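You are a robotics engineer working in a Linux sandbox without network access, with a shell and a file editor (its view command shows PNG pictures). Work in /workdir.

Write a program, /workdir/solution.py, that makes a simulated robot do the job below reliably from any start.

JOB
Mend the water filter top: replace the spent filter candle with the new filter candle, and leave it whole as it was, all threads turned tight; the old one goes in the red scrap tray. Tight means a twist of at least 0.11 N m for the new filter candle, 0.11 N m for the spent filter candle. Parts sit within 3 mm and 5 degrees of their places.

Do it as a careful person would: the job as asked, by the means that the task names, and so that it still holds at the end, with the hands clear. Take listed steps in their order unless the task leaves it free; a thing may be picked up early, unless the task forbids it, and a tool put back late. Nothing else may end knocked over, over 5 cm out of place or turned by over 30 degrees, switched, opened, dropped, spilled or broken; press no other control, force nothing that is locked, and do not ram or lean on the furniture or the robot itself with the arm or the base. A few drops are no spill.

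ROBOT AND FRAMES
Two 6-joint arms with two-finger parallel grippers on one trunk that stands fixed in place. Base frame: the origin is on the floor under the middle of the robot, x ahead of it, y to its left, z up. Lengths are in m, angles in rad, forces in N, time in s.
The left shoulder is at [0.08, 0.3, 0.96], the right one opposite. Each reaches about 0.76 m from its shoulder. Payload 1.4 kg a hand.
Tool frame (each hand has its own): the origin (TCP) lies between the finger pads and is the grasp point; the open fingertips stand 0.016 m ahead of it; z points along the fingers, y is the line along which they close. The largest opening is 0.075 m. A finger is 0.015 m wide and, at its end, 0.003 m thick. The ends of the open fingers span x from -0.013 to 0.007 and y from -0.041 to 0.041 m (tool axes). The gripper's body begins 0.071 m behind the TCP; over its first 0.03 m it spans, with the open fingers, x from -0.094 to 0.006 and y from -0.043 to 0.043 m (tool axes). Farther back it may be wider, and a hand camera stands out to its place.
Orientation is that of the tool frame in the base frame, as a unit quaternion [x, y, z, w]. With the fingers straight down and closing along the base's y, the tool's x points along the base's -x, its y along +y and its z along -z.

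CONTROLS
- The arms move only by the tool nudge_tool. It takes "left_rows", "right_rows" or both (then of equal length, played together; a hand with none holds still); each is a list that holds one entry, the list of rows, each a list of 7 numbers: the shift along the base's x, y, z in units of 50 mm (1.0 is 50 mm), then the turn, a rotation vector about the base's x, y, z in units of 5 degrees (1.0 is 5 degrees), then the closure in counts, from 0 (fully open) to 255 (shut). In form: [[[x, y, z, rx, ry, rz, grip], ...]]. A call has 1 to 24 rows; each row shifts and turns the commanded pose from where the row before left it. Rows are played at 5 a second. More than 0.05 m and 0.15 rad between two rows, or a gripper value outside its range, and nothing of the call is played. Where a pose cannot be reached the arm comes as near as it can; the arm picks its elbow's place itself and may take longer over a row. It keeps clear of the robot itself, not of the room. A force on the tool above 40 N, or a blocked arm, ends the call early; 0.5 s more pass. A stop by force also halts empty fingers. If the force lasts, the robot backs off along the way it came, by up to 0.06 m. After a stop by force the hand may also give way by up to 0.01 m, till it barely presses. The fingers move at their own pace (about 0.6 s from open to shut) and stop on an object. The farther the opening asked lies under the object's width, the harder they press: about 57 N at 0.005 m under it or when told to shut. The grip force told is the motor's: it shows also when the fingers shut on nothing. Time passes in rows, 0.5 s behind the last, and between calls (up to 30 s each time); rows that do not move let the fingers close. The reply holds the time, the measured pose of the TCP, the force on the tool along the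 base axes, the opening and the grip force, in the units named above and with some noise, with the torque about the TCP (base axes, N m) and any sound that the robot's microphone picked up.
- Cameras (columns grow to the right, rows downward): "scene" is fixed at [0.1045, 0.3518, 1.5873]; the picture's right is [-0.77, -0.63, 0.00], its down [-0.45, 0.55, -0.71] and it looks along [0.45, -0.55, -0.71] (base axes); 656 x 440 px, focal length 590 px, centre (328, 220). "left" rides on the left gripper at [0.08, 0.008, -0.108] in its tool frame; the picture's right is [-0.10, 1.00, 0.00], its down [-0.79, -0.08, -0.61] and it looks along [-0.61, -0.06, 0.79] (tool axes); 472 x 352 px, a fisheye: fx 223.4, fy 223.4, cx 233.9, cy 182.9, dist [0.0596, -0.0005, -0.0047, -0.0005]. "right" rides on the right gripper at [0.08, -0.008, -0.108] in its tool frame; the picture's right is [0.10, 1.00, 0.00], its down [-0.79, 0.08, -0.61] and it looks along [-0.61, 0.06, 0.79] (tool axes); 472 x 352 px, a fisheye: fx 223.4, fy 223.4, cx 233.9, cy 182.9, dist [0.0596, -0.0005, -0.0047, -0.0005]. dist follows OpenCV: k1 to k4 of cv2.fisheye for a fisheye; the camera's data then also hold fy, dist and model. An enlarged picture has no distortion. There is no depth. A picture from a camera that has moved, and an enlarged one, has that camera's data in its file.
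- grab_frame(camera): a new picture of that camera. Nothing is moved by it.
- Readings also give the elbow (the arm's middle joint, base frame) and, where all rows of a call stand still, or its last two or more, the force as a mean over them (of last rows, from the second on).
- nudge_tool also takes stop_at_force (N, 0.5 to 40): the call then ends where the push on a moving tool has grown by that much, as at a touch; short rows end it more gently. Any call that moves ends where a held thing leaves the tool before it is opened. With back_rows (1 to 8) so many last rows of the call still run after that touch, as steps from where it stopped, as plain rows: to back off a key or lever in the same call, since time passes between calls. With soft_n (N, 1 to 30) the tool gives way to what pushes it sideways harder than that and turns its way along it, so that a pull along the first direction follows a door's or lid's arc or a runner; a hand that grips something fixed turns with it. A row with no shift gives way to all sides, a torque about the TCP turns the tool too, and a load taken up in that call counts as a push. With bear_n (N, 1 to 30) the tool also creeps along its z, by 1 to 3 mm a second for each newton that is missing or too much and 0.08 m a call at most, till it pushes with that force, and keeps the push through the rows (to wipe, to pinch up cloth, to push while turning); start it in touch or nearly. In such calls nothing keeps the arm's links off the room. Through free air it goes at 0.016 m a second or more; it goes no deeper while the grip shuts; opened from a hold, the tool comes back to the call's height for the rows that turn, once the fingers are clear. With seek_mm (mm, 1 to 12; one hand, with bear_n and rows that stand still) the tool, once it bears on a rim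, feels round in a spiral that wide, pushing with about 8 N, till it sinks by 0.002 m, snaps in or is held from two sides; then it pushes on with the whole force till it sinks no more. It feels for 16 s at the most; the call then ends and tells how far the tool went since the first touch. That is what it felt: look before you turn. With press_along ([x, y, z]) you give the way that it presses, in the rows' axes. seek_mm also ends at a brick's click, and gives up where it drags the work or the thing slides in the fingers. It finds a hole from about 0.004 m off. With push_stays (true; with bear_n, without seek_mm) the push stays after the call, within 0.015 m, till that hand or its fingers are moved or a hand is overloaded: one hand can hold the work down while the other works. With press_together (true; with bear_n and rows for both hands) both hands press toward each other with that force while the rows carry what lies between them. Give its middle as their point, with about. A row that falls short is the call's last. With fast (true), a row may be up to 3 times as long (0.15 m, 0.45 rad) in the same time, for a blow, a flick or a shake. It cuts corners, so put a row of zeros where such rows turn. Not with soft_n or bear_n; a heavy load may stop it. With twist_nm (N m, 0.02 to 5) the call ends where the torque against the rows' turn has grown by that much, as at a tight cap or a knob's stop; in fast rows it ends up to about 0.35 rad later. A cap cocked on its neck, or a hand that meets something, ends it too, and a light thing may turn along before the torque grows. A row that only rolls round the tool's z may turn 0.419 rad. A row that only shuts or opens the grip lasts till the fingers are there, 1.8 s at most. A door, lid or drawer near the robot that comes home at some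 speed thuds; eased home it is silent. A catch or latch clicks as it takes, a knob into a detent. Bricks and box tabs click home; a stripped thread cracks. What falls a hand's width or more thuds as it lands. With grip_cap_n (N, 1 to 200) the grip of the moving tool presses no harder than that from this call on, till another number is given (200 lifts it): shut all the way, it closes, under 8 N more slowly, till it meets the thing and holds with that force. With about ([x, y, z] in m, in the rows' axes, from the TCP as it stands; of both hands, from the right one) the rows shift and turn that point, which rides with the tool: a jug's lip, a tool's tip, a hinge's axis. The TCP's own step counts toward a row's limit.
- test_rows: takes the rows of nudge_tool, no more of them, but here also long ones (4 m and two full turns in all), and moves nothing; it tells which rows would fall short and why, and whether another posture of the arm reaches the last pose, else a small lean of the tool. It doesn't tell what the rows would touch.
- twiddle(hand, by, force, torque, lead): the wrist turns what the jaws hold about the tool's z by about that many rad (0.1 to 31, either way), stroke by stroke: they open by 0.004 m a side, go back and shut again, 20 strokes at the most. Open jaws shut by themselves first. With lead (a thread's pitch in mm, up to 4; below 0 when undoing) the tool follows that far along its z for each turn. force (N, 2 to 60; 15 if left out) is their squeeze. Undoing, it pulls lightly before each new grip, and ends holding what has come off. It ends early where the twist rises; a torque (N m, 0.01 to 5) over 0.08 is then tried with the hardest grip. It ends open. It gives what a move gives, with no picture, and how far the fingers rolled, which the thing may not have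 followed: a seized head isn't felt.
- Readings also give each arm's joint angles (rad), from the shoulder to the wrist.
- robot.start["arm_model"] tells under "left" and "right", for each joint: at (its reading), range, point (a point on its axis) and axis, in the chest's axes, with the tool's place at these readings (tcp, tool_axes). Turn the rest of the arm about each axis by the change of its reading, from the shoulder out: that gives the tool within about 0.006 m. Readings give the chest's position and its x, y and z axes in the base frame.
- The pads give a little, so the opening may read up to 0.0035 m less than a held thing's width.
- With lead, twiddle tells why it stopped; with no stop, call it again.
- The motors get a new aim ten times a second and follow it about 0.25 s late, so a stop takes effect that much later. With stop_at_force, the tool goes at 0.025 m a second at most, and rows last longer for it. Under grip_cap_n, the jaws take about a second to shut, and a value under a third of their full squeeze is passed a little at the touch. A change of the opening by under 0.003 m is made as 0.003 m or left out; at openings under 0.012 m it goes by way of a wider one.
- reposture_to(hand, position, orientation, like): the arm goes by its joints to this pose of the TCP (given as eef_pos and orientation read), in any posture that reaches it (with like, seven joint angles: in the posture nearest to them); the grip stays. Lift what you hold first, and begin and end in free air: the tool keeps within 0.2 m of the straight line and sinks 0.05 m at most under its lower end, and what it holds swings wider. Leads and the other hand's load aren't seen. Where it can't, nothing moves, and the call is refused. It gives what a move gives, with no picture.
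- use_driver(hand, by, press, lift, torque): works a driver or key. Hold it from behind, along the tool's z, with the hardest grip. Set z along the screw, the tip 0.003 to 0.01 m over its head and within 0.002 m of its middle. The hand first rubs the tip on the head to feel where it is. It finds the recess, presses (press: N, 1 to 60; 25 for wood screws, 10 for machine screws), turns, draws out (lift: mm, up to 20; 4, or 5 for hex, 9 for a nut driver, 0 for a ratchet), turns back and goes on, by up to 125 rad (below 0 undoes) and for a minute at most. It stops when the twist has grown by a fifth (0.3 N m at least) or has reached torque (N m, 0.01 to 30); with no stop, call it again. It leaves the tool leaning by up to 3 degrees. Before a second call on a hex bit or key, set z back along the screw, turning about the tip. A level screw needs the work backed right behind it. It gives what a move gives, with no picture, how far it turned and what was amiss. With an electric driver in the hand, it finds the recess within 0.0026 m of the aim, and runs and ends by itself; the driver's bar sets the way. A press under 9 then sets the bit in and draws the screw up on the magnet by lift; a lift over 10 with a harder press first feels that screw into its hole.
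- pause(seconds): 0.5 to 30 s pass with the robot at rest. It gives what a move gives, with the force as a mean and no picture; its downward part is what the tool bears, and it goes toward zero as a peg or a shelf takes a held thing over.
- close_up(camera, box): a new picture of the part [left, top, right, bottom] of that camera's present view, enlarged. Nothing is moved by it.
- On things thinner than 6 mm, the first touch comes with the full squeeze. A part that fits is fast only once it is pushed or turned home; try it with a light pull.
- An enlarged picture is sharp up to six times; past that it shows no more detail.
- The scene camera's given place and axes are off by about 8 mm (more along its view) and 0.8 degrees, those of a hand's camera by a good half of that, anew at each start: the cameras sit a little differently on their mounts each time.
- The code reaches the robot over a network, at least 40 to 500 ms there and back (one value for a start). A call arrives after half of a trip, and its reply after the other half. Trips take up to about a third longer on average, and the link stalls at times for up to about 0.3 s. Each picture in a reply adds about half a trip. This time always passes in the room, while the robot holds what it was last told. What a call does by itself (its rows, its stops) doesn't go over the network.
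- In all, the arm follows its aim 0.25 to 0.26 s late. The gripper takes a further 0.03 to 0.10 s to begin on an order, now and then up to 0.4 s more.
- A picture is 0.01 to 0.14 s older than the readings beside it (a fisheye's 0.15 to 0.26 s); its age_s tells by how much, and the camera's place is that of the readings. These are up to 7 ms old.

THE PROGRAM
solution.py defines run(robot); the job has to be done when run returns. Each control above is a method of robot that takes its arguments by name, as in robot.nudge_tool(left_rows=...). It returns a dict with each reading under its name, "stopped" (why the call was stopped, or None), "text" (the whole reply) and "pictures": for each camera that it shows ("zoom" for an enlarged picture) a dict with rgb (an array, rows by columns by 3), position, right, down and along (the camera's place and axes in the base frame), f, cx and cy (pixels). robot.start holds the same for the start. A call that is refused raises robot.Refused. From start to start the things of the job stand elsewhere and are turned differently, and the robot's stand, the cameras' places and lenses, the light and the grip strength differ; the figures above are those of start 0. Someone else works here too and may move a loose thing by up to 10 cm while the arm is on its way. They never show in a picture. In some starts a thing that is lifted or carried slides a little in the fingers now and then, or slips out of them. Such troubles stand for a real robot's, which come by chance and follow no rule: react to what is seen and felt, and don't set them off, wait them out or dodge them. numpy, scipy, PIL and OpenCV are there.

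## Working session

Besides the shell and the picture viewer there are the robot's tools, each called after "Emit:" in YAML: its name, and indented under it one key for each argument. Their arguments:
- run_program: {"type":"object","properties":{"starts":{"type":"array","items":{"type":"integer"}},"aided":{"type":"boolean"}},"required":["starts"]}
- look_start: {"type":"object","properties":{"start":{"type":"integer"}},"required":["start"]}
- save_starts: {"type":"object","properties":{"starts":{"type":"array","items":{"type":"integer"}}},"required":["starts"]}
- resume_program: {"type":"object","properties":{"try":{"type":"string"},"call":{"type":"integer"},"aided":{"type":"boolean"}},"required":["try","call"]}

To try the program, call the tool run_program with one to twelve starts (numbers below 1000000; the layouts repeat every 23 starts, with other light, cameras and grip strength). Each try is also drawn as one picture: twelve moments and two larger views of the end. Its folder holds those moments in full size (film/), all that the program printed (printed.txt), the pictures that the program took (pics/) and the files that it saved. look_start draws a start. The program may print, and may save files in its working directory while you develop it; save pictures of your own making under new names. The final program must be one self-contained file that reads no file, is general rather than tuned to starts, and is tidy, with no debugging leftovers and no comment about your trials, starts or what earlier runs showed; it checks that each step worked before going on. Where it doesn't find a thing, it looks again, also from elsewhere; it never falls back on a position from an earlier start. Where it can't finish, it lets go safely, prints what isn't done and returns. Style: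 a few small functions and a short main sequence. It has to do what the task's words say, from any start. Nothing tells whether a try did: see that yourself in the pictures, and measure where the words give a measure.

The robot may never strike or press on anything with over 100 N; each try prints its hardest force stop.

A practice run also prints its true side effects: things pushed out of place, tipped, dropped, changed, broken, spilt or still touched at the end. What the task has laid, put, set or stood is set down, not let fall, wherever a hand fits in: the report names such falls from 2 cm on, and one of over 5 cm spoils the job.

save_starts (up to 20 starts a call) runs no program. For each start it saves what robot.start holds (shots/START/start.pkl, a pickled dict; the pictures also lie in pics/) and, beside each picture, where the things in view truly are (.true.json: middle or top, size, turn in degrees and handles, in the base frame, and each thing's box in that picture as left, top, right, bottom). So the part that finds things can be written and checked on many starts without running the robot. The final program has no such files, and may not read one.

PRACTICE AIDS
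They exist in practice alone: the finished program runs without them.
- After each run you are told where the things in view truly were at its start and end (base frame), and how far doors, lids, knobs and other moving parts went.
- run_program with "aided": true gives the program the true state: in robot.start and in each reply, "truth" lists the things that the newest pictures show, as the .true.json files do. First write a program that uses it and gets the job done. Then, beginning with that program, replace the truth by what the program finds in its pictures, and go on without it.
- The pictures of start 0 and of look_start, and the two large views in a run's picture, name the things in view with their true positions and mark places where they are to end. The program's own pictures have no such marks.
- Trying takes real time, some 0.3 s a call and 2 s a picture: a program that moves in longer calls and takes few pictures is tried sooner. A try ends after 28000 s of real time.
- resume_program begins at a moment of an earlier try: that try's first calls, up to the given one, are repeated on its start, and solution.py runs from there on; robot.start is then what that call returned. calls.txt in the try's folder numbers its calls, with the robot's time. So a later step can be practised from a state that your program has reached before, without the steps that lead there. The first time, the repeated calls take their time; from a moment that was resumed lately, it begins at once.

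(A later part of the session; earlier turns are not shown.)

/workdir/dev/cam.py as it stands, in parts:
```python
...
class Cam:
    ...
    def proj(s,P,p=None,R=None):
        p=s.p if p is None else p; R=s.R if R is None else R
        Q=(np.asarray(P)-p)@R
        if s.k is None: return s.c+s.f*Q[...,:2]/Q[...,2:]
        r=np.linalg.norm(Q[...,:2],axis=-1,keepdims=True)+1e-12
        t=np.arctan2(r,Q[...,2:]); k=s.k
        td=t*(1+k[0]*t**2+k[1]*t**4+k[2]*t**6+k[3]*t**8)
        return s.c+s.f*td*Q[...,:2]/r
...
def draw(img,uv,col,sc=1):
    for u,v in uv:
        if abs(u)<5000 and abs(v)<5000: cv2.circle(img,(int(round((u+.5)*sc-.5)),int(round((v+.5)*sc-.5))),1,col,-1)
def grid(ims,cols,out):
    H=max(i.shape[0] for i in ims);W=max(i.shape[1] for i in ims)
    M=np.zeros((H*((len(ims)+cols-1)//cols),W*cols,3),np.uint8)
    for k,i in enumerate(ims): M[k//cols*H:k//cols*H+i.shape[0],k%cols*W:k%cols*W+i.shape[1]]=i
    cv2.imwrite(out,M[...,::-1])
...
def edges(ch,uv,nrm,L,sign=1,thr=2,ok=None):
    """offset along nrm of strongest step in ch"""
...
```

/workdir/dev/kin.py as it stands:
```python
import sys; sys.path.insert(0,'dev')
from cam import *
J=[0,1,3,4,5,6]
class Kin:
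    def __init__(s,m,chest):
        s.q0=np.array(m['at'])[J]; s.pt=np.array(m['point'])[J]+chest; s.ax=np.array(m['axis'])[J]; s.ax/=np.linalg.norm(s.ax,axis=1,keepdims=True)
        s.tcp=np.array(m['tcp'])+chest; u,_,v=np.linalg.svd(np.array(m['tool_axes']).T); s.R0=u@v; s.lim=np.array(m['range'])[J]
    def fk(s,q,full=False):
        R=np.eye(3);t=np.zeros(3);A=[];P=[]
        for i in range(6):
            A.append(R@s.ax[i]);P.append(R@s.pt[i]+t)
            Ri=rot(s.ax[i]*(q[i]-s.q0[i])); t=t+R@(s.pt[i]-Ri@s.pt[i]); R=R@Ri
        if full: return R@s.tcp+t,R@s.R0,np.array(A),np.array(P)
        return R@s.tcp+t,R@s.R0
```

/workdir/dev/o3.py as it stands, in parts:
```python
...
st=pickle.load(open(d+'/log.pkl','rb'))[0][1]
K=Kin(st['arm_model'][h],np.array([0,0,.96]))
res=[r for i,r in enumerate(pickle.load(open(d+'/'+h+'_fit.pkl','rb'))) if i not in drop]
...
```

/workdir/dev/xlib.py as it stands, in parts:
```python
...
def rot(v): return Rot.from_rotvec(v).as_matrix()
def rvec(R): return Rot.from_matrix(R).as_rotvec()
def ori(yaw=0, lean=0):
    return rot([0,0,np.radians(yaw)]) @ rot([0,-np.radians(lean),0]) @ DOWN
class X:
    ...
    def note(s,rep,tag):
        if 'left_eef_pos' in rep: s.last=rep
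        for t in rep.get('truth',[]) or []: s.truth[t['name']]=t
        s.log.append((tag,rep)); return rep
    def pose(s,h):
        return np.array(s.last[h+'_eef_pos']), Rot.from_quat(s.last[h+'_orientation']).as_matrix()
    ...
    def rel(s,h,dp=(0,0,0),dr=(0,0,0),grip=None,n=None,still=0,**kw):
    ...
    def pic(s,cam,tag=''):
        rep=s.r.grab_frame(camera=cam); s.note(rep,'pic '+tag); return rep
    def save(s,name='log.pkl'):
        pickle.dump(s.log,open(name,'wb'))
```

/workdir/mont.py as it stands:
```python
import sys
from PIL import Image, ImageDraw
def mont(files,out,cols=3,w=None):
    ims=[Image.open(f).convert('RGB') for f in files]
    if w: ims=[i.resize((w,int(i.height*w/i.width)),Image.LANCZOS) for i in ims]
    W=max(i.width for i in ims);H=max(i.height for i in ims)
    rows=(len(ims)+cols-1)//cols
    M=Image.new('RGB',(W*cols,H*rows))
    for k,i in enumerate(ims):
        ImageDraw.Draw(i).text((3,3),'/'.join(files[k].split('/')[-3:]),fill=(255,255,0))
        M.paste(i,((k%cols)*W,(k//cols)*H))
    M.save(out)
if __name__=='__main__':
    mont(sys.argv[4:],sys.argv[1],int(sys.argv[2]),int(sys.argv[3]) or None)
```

View /workdir/tmp/a.png

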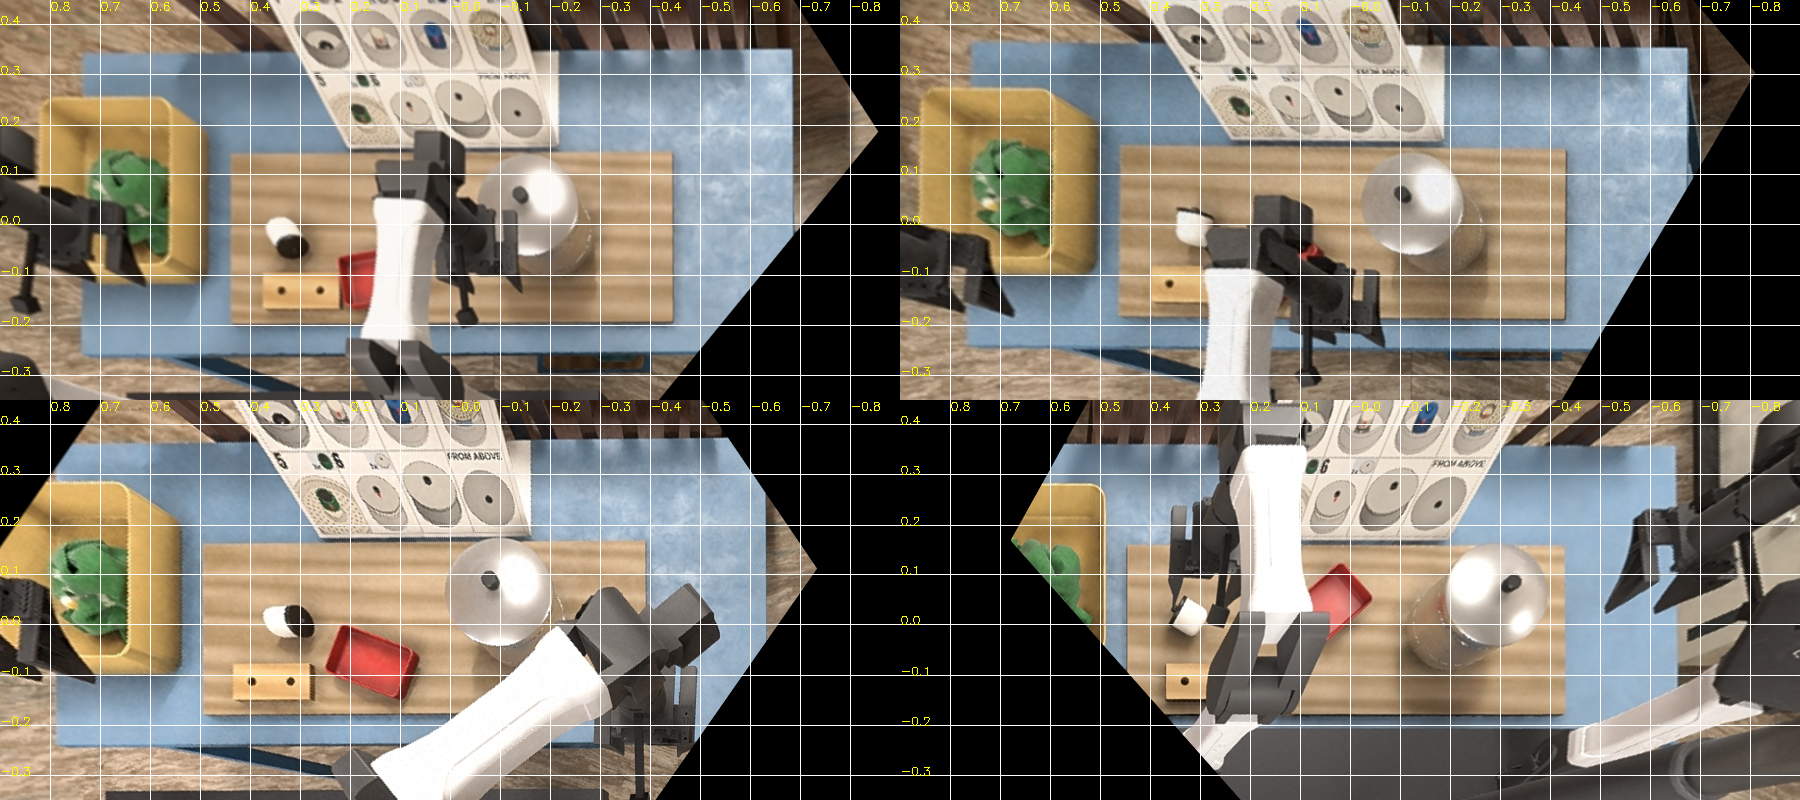

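```bash
cd /workdir; cat >> dev/xlib.py <<'EOF'
J=[0,1,3,4,5,6]
class Kin:
    def __init__(s,m,chest=np.array([0,0,.96])):
        s.q0=np.array(m['at'])[J]; s.pt=np.array(m['point'])[J]+chest; s.ax=np.array(m['axis'])[J]; s.ax/=np.linalg.norm(s.ax,axis=1,keepdims=True)
        s.tcp=np.array(m['tcp'])+chest; u,_,v=np.linalg.svd(np.array(m['tool_axes']).T); s.R0=u@v; s.lim=np.array(m['range'])[J]
    def fk(s,q):
        R=np.eye(3);t=np.zeros(3)
        for i in range(6):
            Ri=rot(s.ax[i]*(q[i]-s.q0[i])); t=t+R@(s.pt[i]-Ri@s.pt[i]); R=R@Ri
        return R@s.tcp+t,R@s.R0
def lo(yaw,lean): return rot([0,-np.radians(lean),0])@ori(yaw)
class Y(X):
    off=np.radians([0.84,-0.48,0.13,-2.86,1.67,3.76]); t=np.array([-.0137,-.0013,.0069])
    def true(s,h='right'):
        K=Kin(s.model[h]); q=np.array(s.last[h+'_joint angles'])[J]; p0,R0=K.fk(q); p1,R1=K.fk(q+s.off); p,R=s.pose(h)
        return p+p1-p0+s.t, R1@R0.T@R
    def tgo(s,p,R=None,it=2,h='right',**kw):
        for i in range(it):
            p0,R0=s.true(h)
            rep=s.rel(h,np.array(p)-p0,np.zeros(3) if R is None else rvec(R@R0.T),**kw)
            if rep['stopped']: print('STOP',rep['stopped']); break
        return rep
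    def sh(s,tag='',h='right'):
        l=s.last;p,R=s.true(h); print(tag,l['time_s'],p,R[:,2].round(2),'F',l[h+'_contact_force'],'gap',l[h+'_finger_gap'],l[h+'_grasp_force'],l['stopped'])
    def zoom(s,cam,box):
        return s.note(s.r.close_up(camera=cam,box=[int(b) for b in box]),'zoom')
    def tr(s,skip=('leaflet','red scrap tray','scrap tray','filter work board','washing basket','green school t-shirt')):
        for n,t in s.truth.items():
            if n not in skip: print('  ',{k:v for k,v in t.items()})
EOF
python3 - <<'EOF'
import pickle
s=pickle.load(open('/workdir/shots/0/start.pkl','rb'))
open('/workdir/dev/model0.py','w').write('Y.model='+repr(s['arm_model'])+'\n')
EOF
cat > dev/e3.py <<'EOF'
def run(robot):
    x=Y(robot); h='right'
    R=lo(0,20)
    x.tgo([.53,-.31,.96],R); x.sh('above')
    x.tgo([.547,-.31,.908],R); x.sh('at'); x.pic(h); x.zoom(h,[150,110,320,240])
    x.rel(h,grip=255); x.sh('shut'); x.pic(h)
    x.tgo([.547,-.31,.95],R,it=1); x.sh('lift'); x.pic(h); x.zoom('scene',[290,110,450,280])
    x.tgo([.48,-.66,.95],R,it=1); x.sh('over')
    x.tgo([.48,-.66,.80],R,it=1); x.sh('low'); x.pic('scene')
    x.rel(h,[0,0,-.03],stop_at_force=5); x.sh('down')
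    x.rel(h,grip=100); x.rel(h,[0,0,.2]); x.rel(h,grip=0)
    x.tgo([.53,-.31,.96],lo(0,10)); x.pic(h); x.zoom(h,[130,30,340,200]); x.zoom('scene',[300,150,430,280])
    x.tr()
    x.save()
EOF
cat dev/xlib.py dev/model0.py dev/e3.py > solution.py
```

```text
(no output)
```

Emit:
run_program:
  starts: [0]
  aided: true

```text
start 0: the program ran to its end; ended at 22 s after 23 calls; force stops 0; side effects: none; picture: runs/005_start0/film.png
truly, at the start (base frame, m): chamber lid middle [0.547, -0.31, 0.889], turned -90.0 degrees; new filter candle middle [0.505, 0.145, 0.774], turned 13.0 degrees; red scrap tray top [0.532, -0.123, 0.751], turned 66.0 degrees; filter chamber middle [0.547, -0.31, 0.808], turned -90.0 degrees; scrap tray middle [0.532, -0.123, 0.762], turned -24.0 degrees; filter work board middle [0.547, -0.11, 0.748], turned -90.0 degrees
truly, at the end (base frame, m): candle cage middle [0.55, -0.331, 0.804], turned -101.0 degrees; strainer dish middle [0.551, -0.328, 0.862], turned -101.0 degrees; carbon cartridge middle [0.549, -0.376, 0.871], turned 99.0 degrees; chamber lid middle [0.508, -0.428, 0.838], turned -19.0 degrees; new filter candle middle [0.505, 0.145, 0.774], turned 13.0 degrees; red scrap tray top [0.532, -0.123, 0.751], turned 66.0 degrees; filter chamber middle [0.55, -0.33, 0.808], turned -101.0 degrees; scrap tray middle [0.532, -0.123, 0.762], turned -24.0 degrees; filter work board middle [0.547, -0.11, 0.748], turned -90.0 degrees; leaflet middle [0.83, -0.104, 0.868], turned -90.0 degrees
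above 3.3 [ 0.5337 -0.3108  0.9649] [ 0.36 -0.   -0.93] F [1.2, -0.1, 1.3] gap 0.0749 0.0 None
at 5.0 [ 0.5503 -0.3101  0.9175] [ 0.36 -0.   -0.93] F [2.0, -0.6, 10.5] gap 0.0749 0.2 None
shut 6.4 [ 0.5523 -0.3099  0.9178] [ 0.37  0.   -0.93] F [-2.1, 0.3, 6.4] gap 0.025 57.2 None
lift 7.5 [ 0.5486 -0.3087  0.9223] [ 0.32  0.01 -0.95] F [-4.0, -0.5, -4.2] gap 0.025 56.8 None
over 10.0 [ 0.4887 -0.5361  0.9406] [ 0.27  0.05 -0.96] F [-1.1, 2.2, 1.1] gap 0.025 56.7 None
STOP stopped in row 7 (right hand): the held thing left the tool; the commanded pose is now the measured one
low 13.2 [ 0.4878 -0.6769  0.8308] [ 0.38 -0.1  -0.92] F [-0.9, 1.4, 0.0] gap 0.0 40.2 stopped in row 7 (right hand): the held thing left the tool; the commanded pose is now the measured one
down 14.8 [ 0.4904 -0.681   0.8221] [ 0.39 -0.11 -0.91] F [2.1, -1.6, 0.9] gap 0.0 40.3 stopped in row 1 (right hand): the force on the tool changed by as much as was asked; the commanded pose now lies on the row's line, as far along as the tool got
   {'name': 'chamber lid', 'centre': [0.508, -0.428, 0.838], 'size': [0.186, 0.186, 0.05], 'yaw': -19.0, 'tilt': 58, 'foot_top_z': [0.735, 0.941]}
   {'name': 'new filter candle', 'centre': [0.505, 0.145, 0.774], 'size': [0.057, 0.057, 0.069], 'yaw': 13.0, 'tilt': 95, 'foot_top_z': [0.735, 0.813]}
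   {'name': 'filter chamber', 'centre': [0.55, -0.33, 0.808], 'size': [0.17, 0.17, 0.122], 'yaw': -101.0, 'tilt': 0, 'foot_top_z': [0.747, 0.869]}
   {'name': 'strainer dish', 'centre': [0.551, -0.328, 0.862], 'size': [0.175, 0.175, 0.02], 'yaw': -101.0, 'tilt': 0, 'foot_top_z': [0.852, 0.872]}
   {'name': 'carbon cartridge', 'centre': [0.549, -0.376, 0.871], 'size': [0.044, 0.044, 0.032], 'yaw': 99.0, 'tilt': 180, 'foot_top_z': [0.855, 0.887]}
   {'name': 'candle cage', 'centre': [0.55, -0.331, 0.804], 'size': [0.067, 0.067, 0.094], 'yaw': -101.0, 'tilt': 0, 'foot_top_z': [0.757, 0.85]}
```

```bash
cd /workdir; d=$(ls -d runs/* | tail -1); python3 mont.py tmp/a.png 3 600 $(ls $d/pics/*.png | tail -n +4); tail -3 $d/calls.txt | cut -c1-200
```

```text
21 21.7 s grab_frame
22 21.8 s close_up
23 21.9 s close_up
```

View /workdir/tmp/a.png

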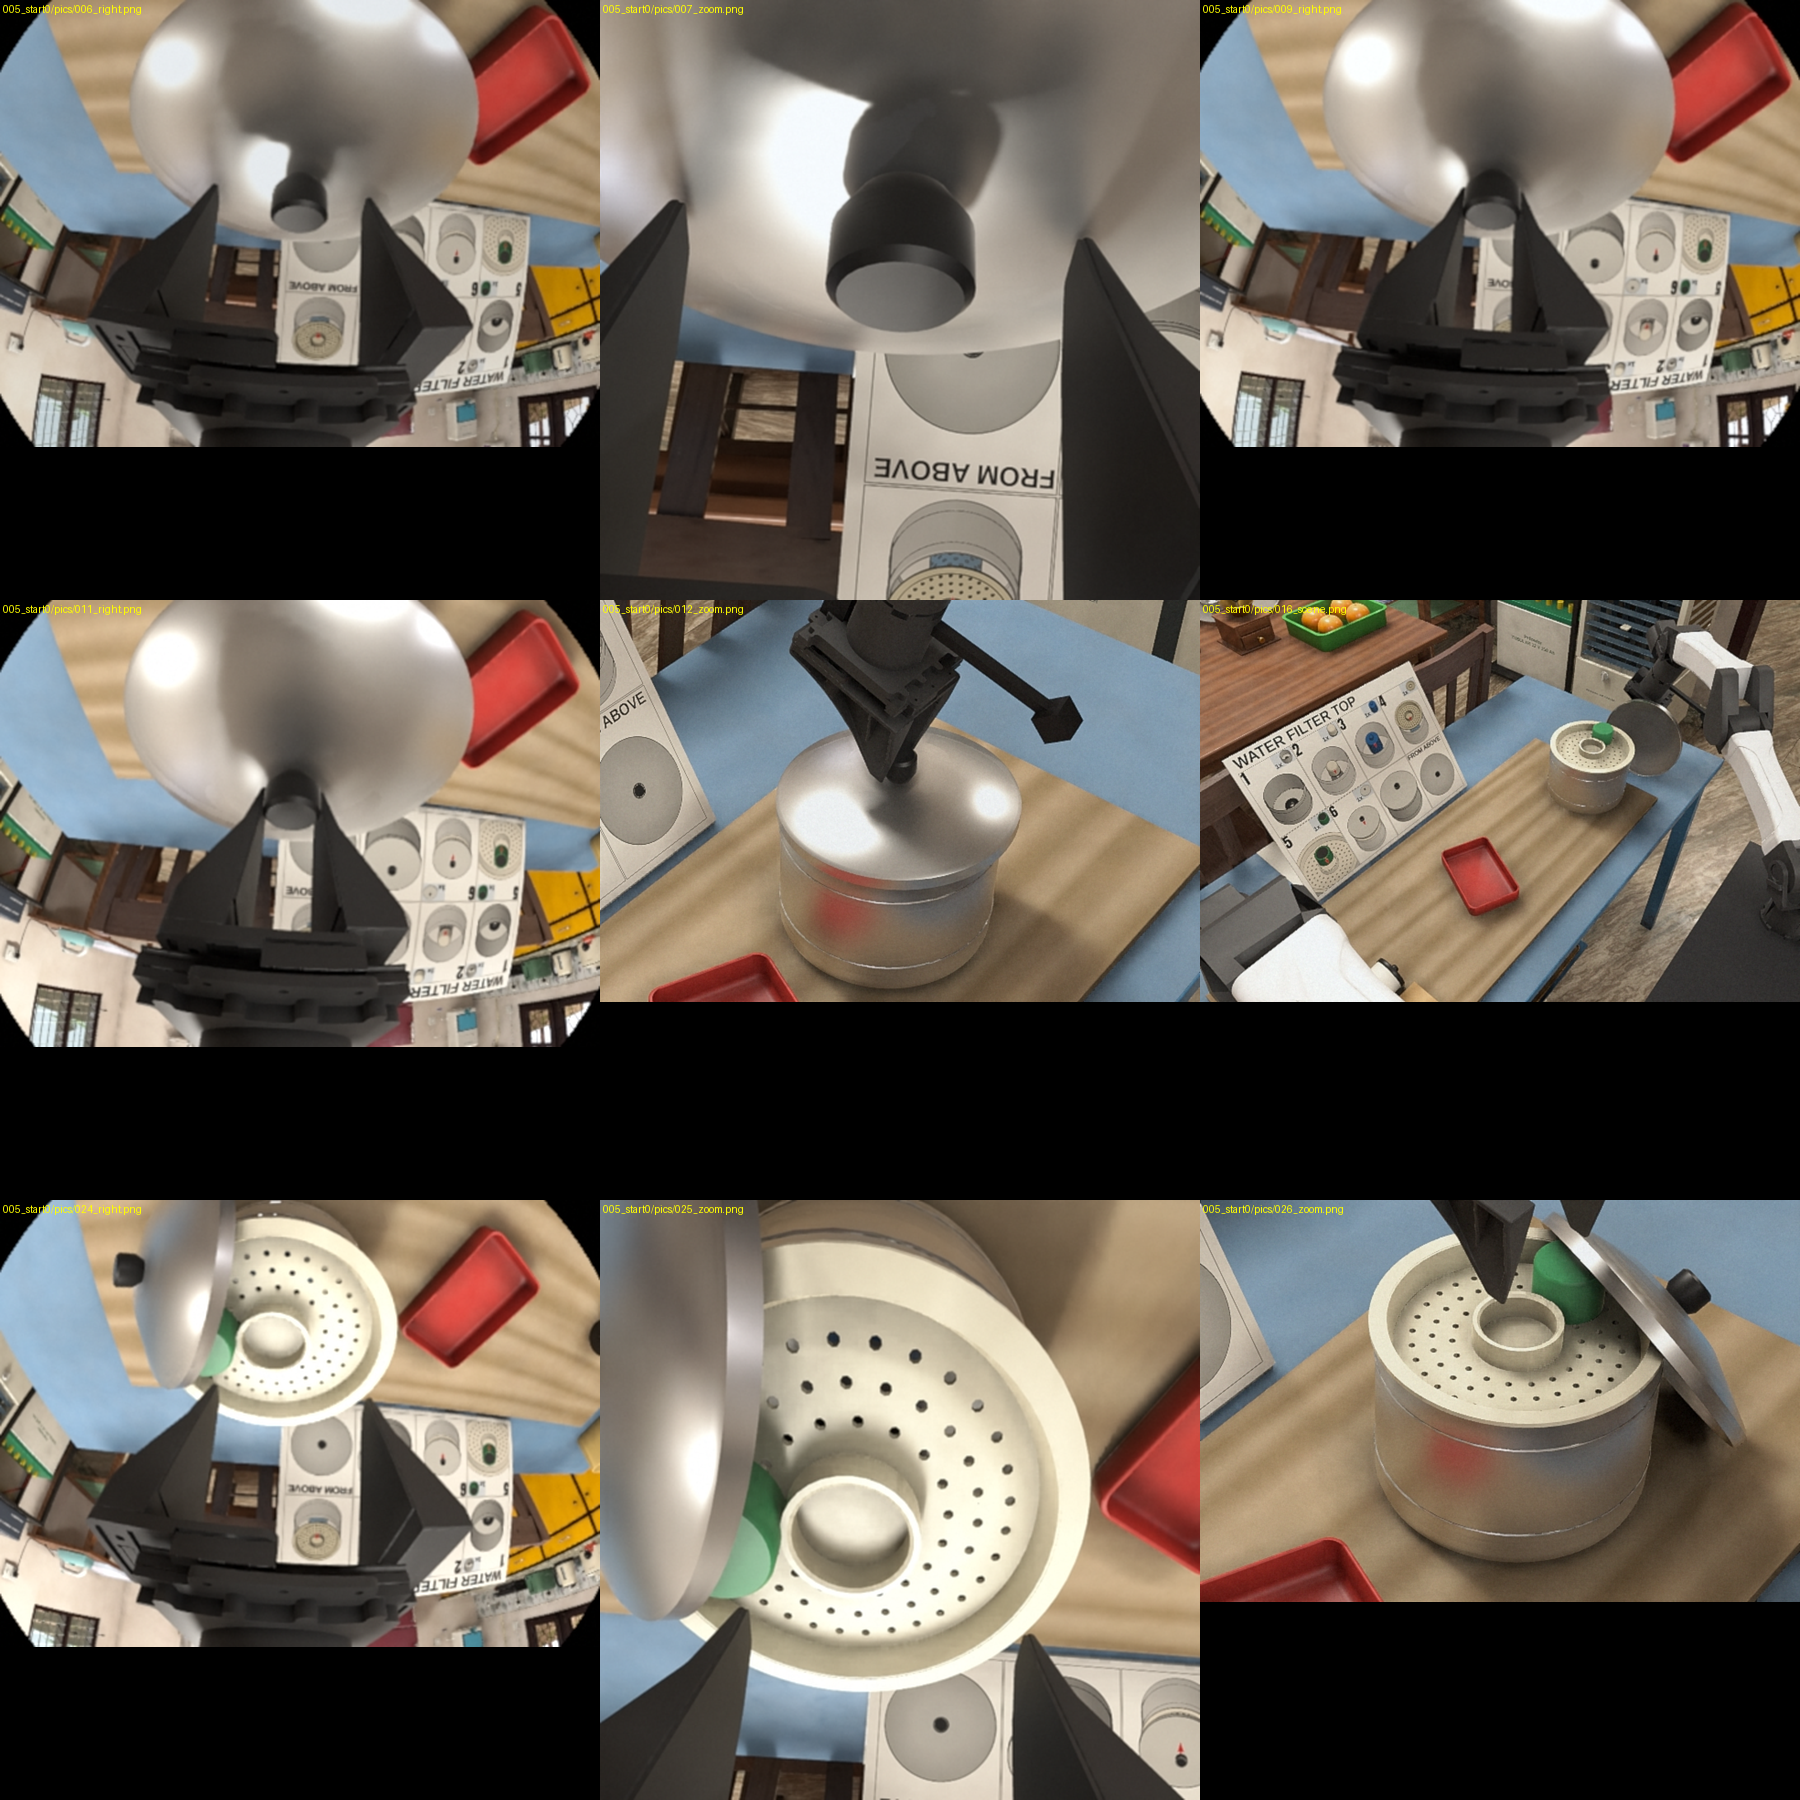

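```bash
cd /workdir; cat > dev/o5.py <<'EOF'
import sys,json; sys.path.insert(0,'dev')
from kin import *
ims=[]
for i in range(12):
    s=pickle.load(open(f'shots/{i}/start.pkl','rb'))
    for h in ['left','right']:
        c=Cam(s['pictures'][h]); p=np.array(s[h+'_eef_pos']);R=Rot.from_quat(s[h+'_orientation']).as_matrix()
        K=Kin(s['arm_model'][h],np.array([0,0,.96])); fp,fR=K.fk(np.array([0.3,.7,1.,1.2,1.4,.9]))
        if i<6: print(i,h,R.T@(c.p-p),np.degrees(rvec(R.T@c.R)).round(1),c.f,c.c,c.k,c.rgb.shape,s[h+'_finger_gap'],fp)
        if h=='right': ims.append(cv2.resize(c.rgb[120:352,60:400],None,fx=1.4,fy=1.4,interpolation=cv2.INTER_CUBIC))
grid(ims,4,'tmp/a.png')
EOF
python3 dev/o5.py
```

```text
0 left [ 0.0789  0.0066 -0.1067] [-28.4 -31.3  91.7] 223.4 [233.9 182.9] [ 0.0596 -0.0005 -0.0047 -0.0005] (352, 472, 3) 0.0749 [0.4903 0.1017 0.958 ]
0 right [ 0.0794 -0.0076 -0.1076] [-30.6 -27.8  81.1] 223.4 [233.9 182.9] [ 0.0596 -0.0005 -0.0047 -0.0005] (352, 472, 3) 0.0749 [ 0.4903 -0.1018  0.958 ]
1 left [ 0.0784  0.0081 -0.1065] [-28.6 -31.4  91.8] 223.4 [233.9 182.9] [ 0.0596 -0.0005 -0.0047 -0.0005] (352, 472, 3) 0.075 [0.4903 0.1018 0.9581]
1 right [ 0.0804 -0.0074 -0.1073] [-30.6 -27.8  81.1] 223.4 [233.9 182.9] [ 0.0596 -0.0005 -0.0047 -0.0005] (352, 472, 3) 0.075 [ 0.4904 -0.1018  0.958 ]
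2 left [ 0.0787  0.0073 -0.1066] [-28.4 -31.4  91.8] 223.4 [233.9 182.9] [ 0.0596 -0.0005 -0.0047 -0.0005] (352, 472, 3) 0.075 [0.4905 0.1018 0.9581]
2 right [ 0.08   -0.0071 -0.1075] [-30.5 -27.7  81.2] 223.4 [233.9 182.9] [ 0.0596 -0.0005 -0.0047 -0.0005] (352, 472, 3) 0.075 [ 0.4904 -0.1017  0.9581]
3 left [ 0.0799  0.0065 -0.1068] [-28.5 -31.3  91.8] 223.4 [233.9 182.9] [ 0.0596 -0.0005 -0.0047 -0.0005] (352, 472, 3) 0.0749 [0.4904 0.1016 0.958 ]
3 right [ 0.0791 -0.0075 -0.1074] [-30.6 -27.7  81.1] 223.4 [233.9 182.9] [ 0.0596 -0.0005 -0.0047 -0.0005] (352, 472, 3) 0.0749 [ 0.4904 -0.1017  0.958 ]
4 left [ 0.0797  0.0094 -0.1069] [-28.4 -31.3  91.8] 223.4 [233.9 182.9] [ 0.0596 -0.0005 -0.0047 -0.0005] (352, 472, 3) 0.0749 [0.4903 0.1017 0.9581]
4 right [ 0.0804 -0.0084 -0.1076] [-30.6 -27.7  81.1] 223.4 [233.9 182.9] [ 0.0596 -0.0005 -0.0047 -0.0005] (352, 472, 3) 0.0749 [ 0.4904 -0.1018  0.9581]
5 left [ 0.0793  0.0064 -0.1066] [-28.5 -31.5  91.7] 223.4 [233.9 182.9] [ 0.0596 -0.0005 -0.0047 -0.0005] (352, 472, 3) 0.0751 [0.4905 0.1017 0.958 ]
5 right [ 0.0794 -0.0071 -0.1075] [-30.5 -27.9  81. ] 223.4 [233.9 182.9] [ 0.0596 -0.0005 -0.0047 -0.0005] (352, 472, 3) 0.0751 [ 0.4904 -0.1017  0.958 ]
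```

View /workdir/tmp/a.png

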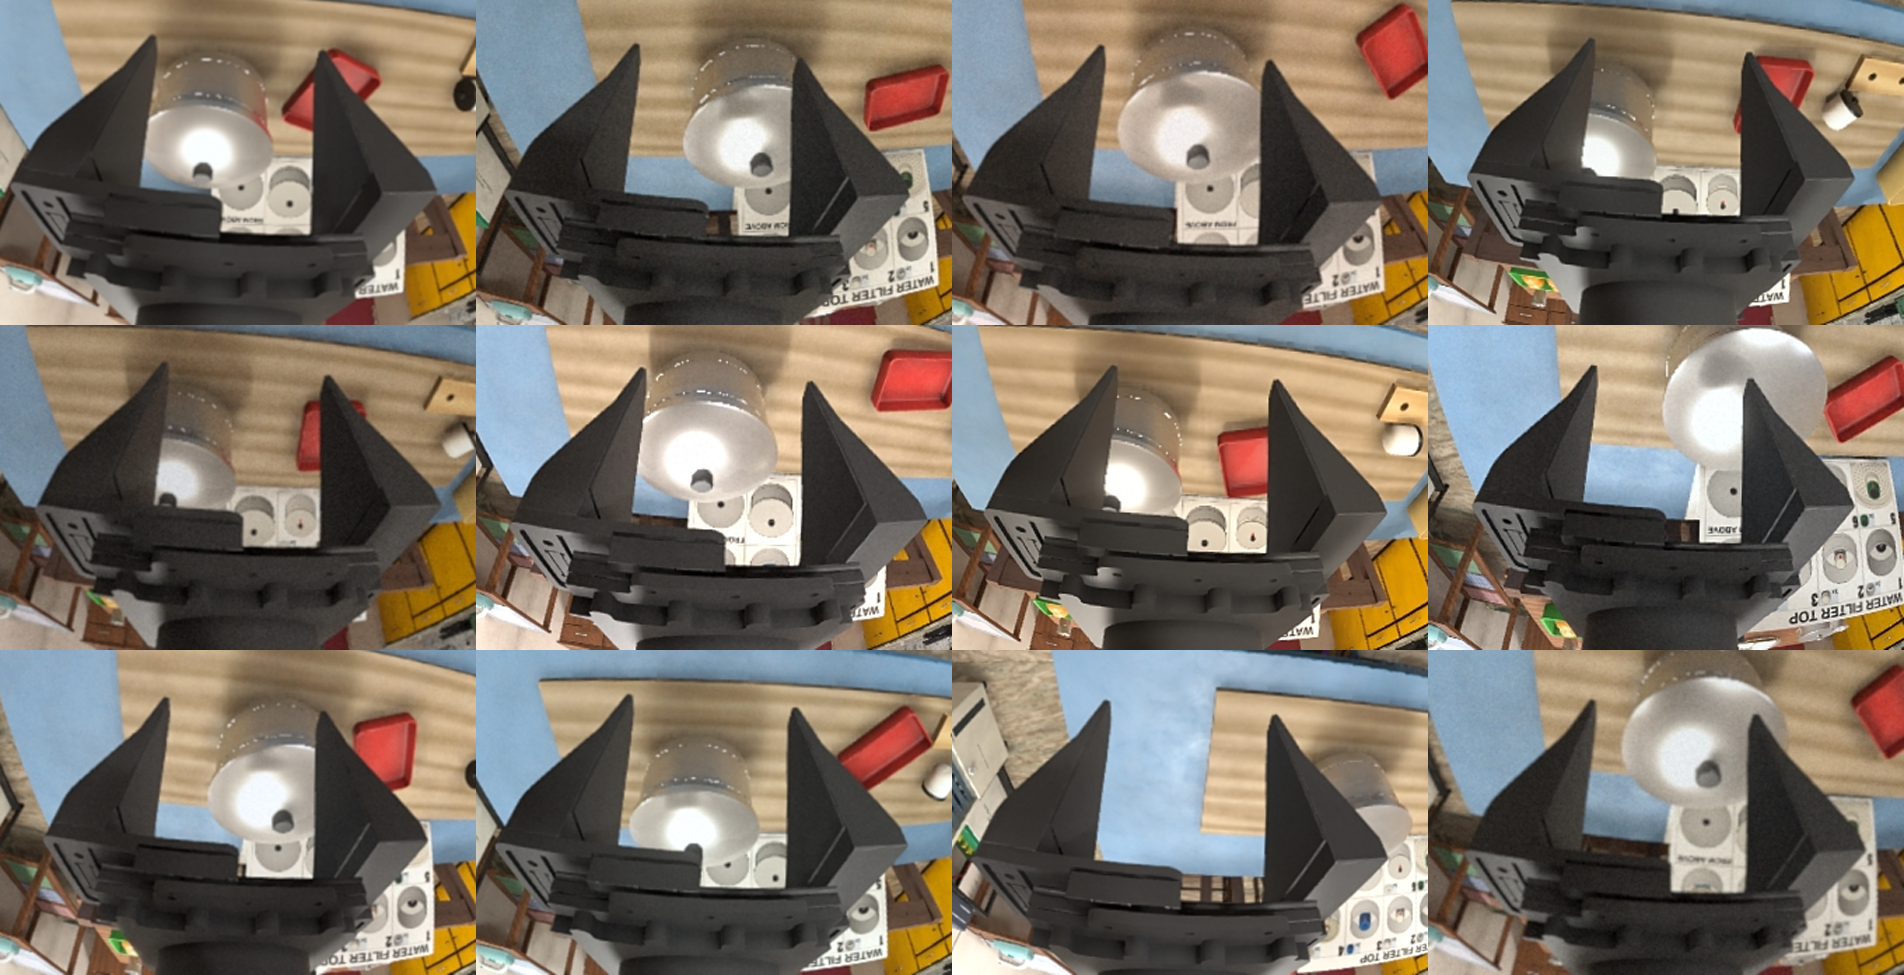

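```bash
cd /workdir; cat > dev/o6.py <<'EOF'
import sys,json; sys.path.insert(0,'dev')
from kin import *
# finger outline: inner edge on y=g/2 plane (x at given z), outer edge on plane x=0.007 (y at given z)
ZI=np.array([.016,.012,.006,0,-.01,-.02,-.03]); ZO=np.array([.016,.012,.006,0,-.01,-.02,-.03])
def model(m,g):
    xi=m[:7]; yo=m[7:14]; xt,zt=m[14:16]
    out=[]
    for s in (1,-1):
        inner=np.c_[xi,0*ZI+s*g/2,ZI+zt-.016]; outer=np.c_[0*ZO+xt,s*(g/2+yo),ZO+zt-.016]
        poly=np.r_[inner[::-1],[[xt,s*g/2,zt]],outer]
        out.append((poly,s))
    return out
def pts(m,g):
    P=[];T=[]
    for poly,s in model(m,g):
        for a,b in zip(poly[:-1],poly[1:]):
            n=3
            for t in (np.arange(n)+.5)/n: P.append(a+t*(b-a)); T.append((b-a)*s)
    return np.array(P),np.array(T)
D=[]
for i in range(12):
    s=pickle.load(open(f'shots/{i}/start.pkl','rb'))
    for h in ['left','right']:
        c=Cam(s['pictures'][h]); p=np.array(s[h+'_eef_pos']);R=Rot.from_quat(s[h+'_orientation']).as_matrix()
        L=cv2.GaussianBlur(cv2.cvtColor(c.rgb,cv2.COLOR_RGB2GRAY).astype(np.float32),(0,0),.6)
        D.append([c,np.array([.08,.008 if h=='left' else -.008,-.108]),R.T@c.R,L,np.zeros(3),s[h+'_finger_gap']])
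m=np.r_[[-.001,-.005,-.009,-.013,-.02,-.027,-.034],[.003,.004,.006,.008,.011,.014,.017],.007,.016]
def obs(d,m,L):
    c,p,R,ch,t,g=d; P,T=pts(m,g); uv=c.proj(P,p+t,R); tt=c.proj(P+1e-3*T,p+t,R)-uv; tt/=np.linalg.norm(tt,axis=1,keepdims=True); n=np.c_[tt[:,1],-tt[:,0]]
    E,ok=edges(ch,uv,n,L,1,12); return E,n,ok
for it,L in enumerate([14,10,6,4,3,2,2]):
    O=[obs(d,m,L) for d in D]
    def f(z):
        mm=z[:16]; P,T=pts(mm,.075); r=[]
        for k,(d,(E,n,ok)) in enumerate(zip(D,O)):
            r.append((((d[0].proj(P,d[1]+z[16+3*k:19+3*k],d[2])-E)*n).sum(1)*ok))
        return np.r_[np.concatenate(r),z[16:]/.003*.3,(mm-m)/(.0005 if it<2 else .01)]
    r=least_squares(f,np.r_[m,np.concatenate([d[4] for d in D])],x_scale=.001,loss='soft_l1',f_scale=max(.3,L/6)); m=r.x[:16]
    for k,d in enumerate(D): d[4]=r.x[16+3*k:19+3*k]
    print(L,np.median(abs(r.fun[:-88])),np.mean([o[2].mean() for o in O]))
print((m*1000).round(1)); t=np.array([d[4] for d in D])*1000; print(t.round(1).T,t.mean(0),t.std(0))
ims=[]
for d in D[:8]:
    c=d[0]; im=cv2.resize(c.rgb,None,fx=3,fy=3,interpolation=cv2.INTER_CUBIC); draw(im,c.proj(pts(m,.075)[0],d[1]+d[4],d[2]),(0,255,0),3); ims.append(im[400:720,380:1020])
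grid(ims,3,'tmp/a.png')
EOF
python3 dev/o6.py
```

```text
14 0.3590920516187462 0.9513888888888888
10 0.2152698982359018 0.9861111111111112
6 0.16426543205782446 0.9771825396825397
4 0.14115526874614526 0.9712301587301587
3 0.1352138042670144 0.966765873015873
2 0.13209354528280426 0.9657738095238096
2 0.13253278801538426 0.9657738095238096
[ -4.7  -8.3 -13.8 -18.6 -24.8 -31.6 -37.9   2.6   3.4   4.4   5.5   7.2  11.2  15.4   6.3  16.3]
[[-0.7 -4.9 -1.9  0.6  5.2 -0.9 -3.9  1.1 -3.1 -2.4  9.9 -2.3 -0.2 -0.3 -8.8  2.3  5.2  4.5  1.1 -0.4 -1.6  0.9  1.4  2.5]
 [-3.   4.1  3.4  1.2  4.8  5.7 -2.   1.  -2.3 -0.8  3.6 -2.5  1.3  0.8 -4.  -0.  -3.1 -0.6 -0.3  3.9  2.3  2.7  2.4 -1.1]
 [ 4.6  1.4  1.3 -0.8 -4.9  2.8  5.  -7.9  9.6 -3.2 -4.   2.1 -7.4 -2.7  3.3 -8.  -2.6 -5.2  0.3  0.9  1.6  4.2  1.3  0.9]] [ 0.1435  0.733  -0.3151] [3.7313 2.6945 4.3657]
```

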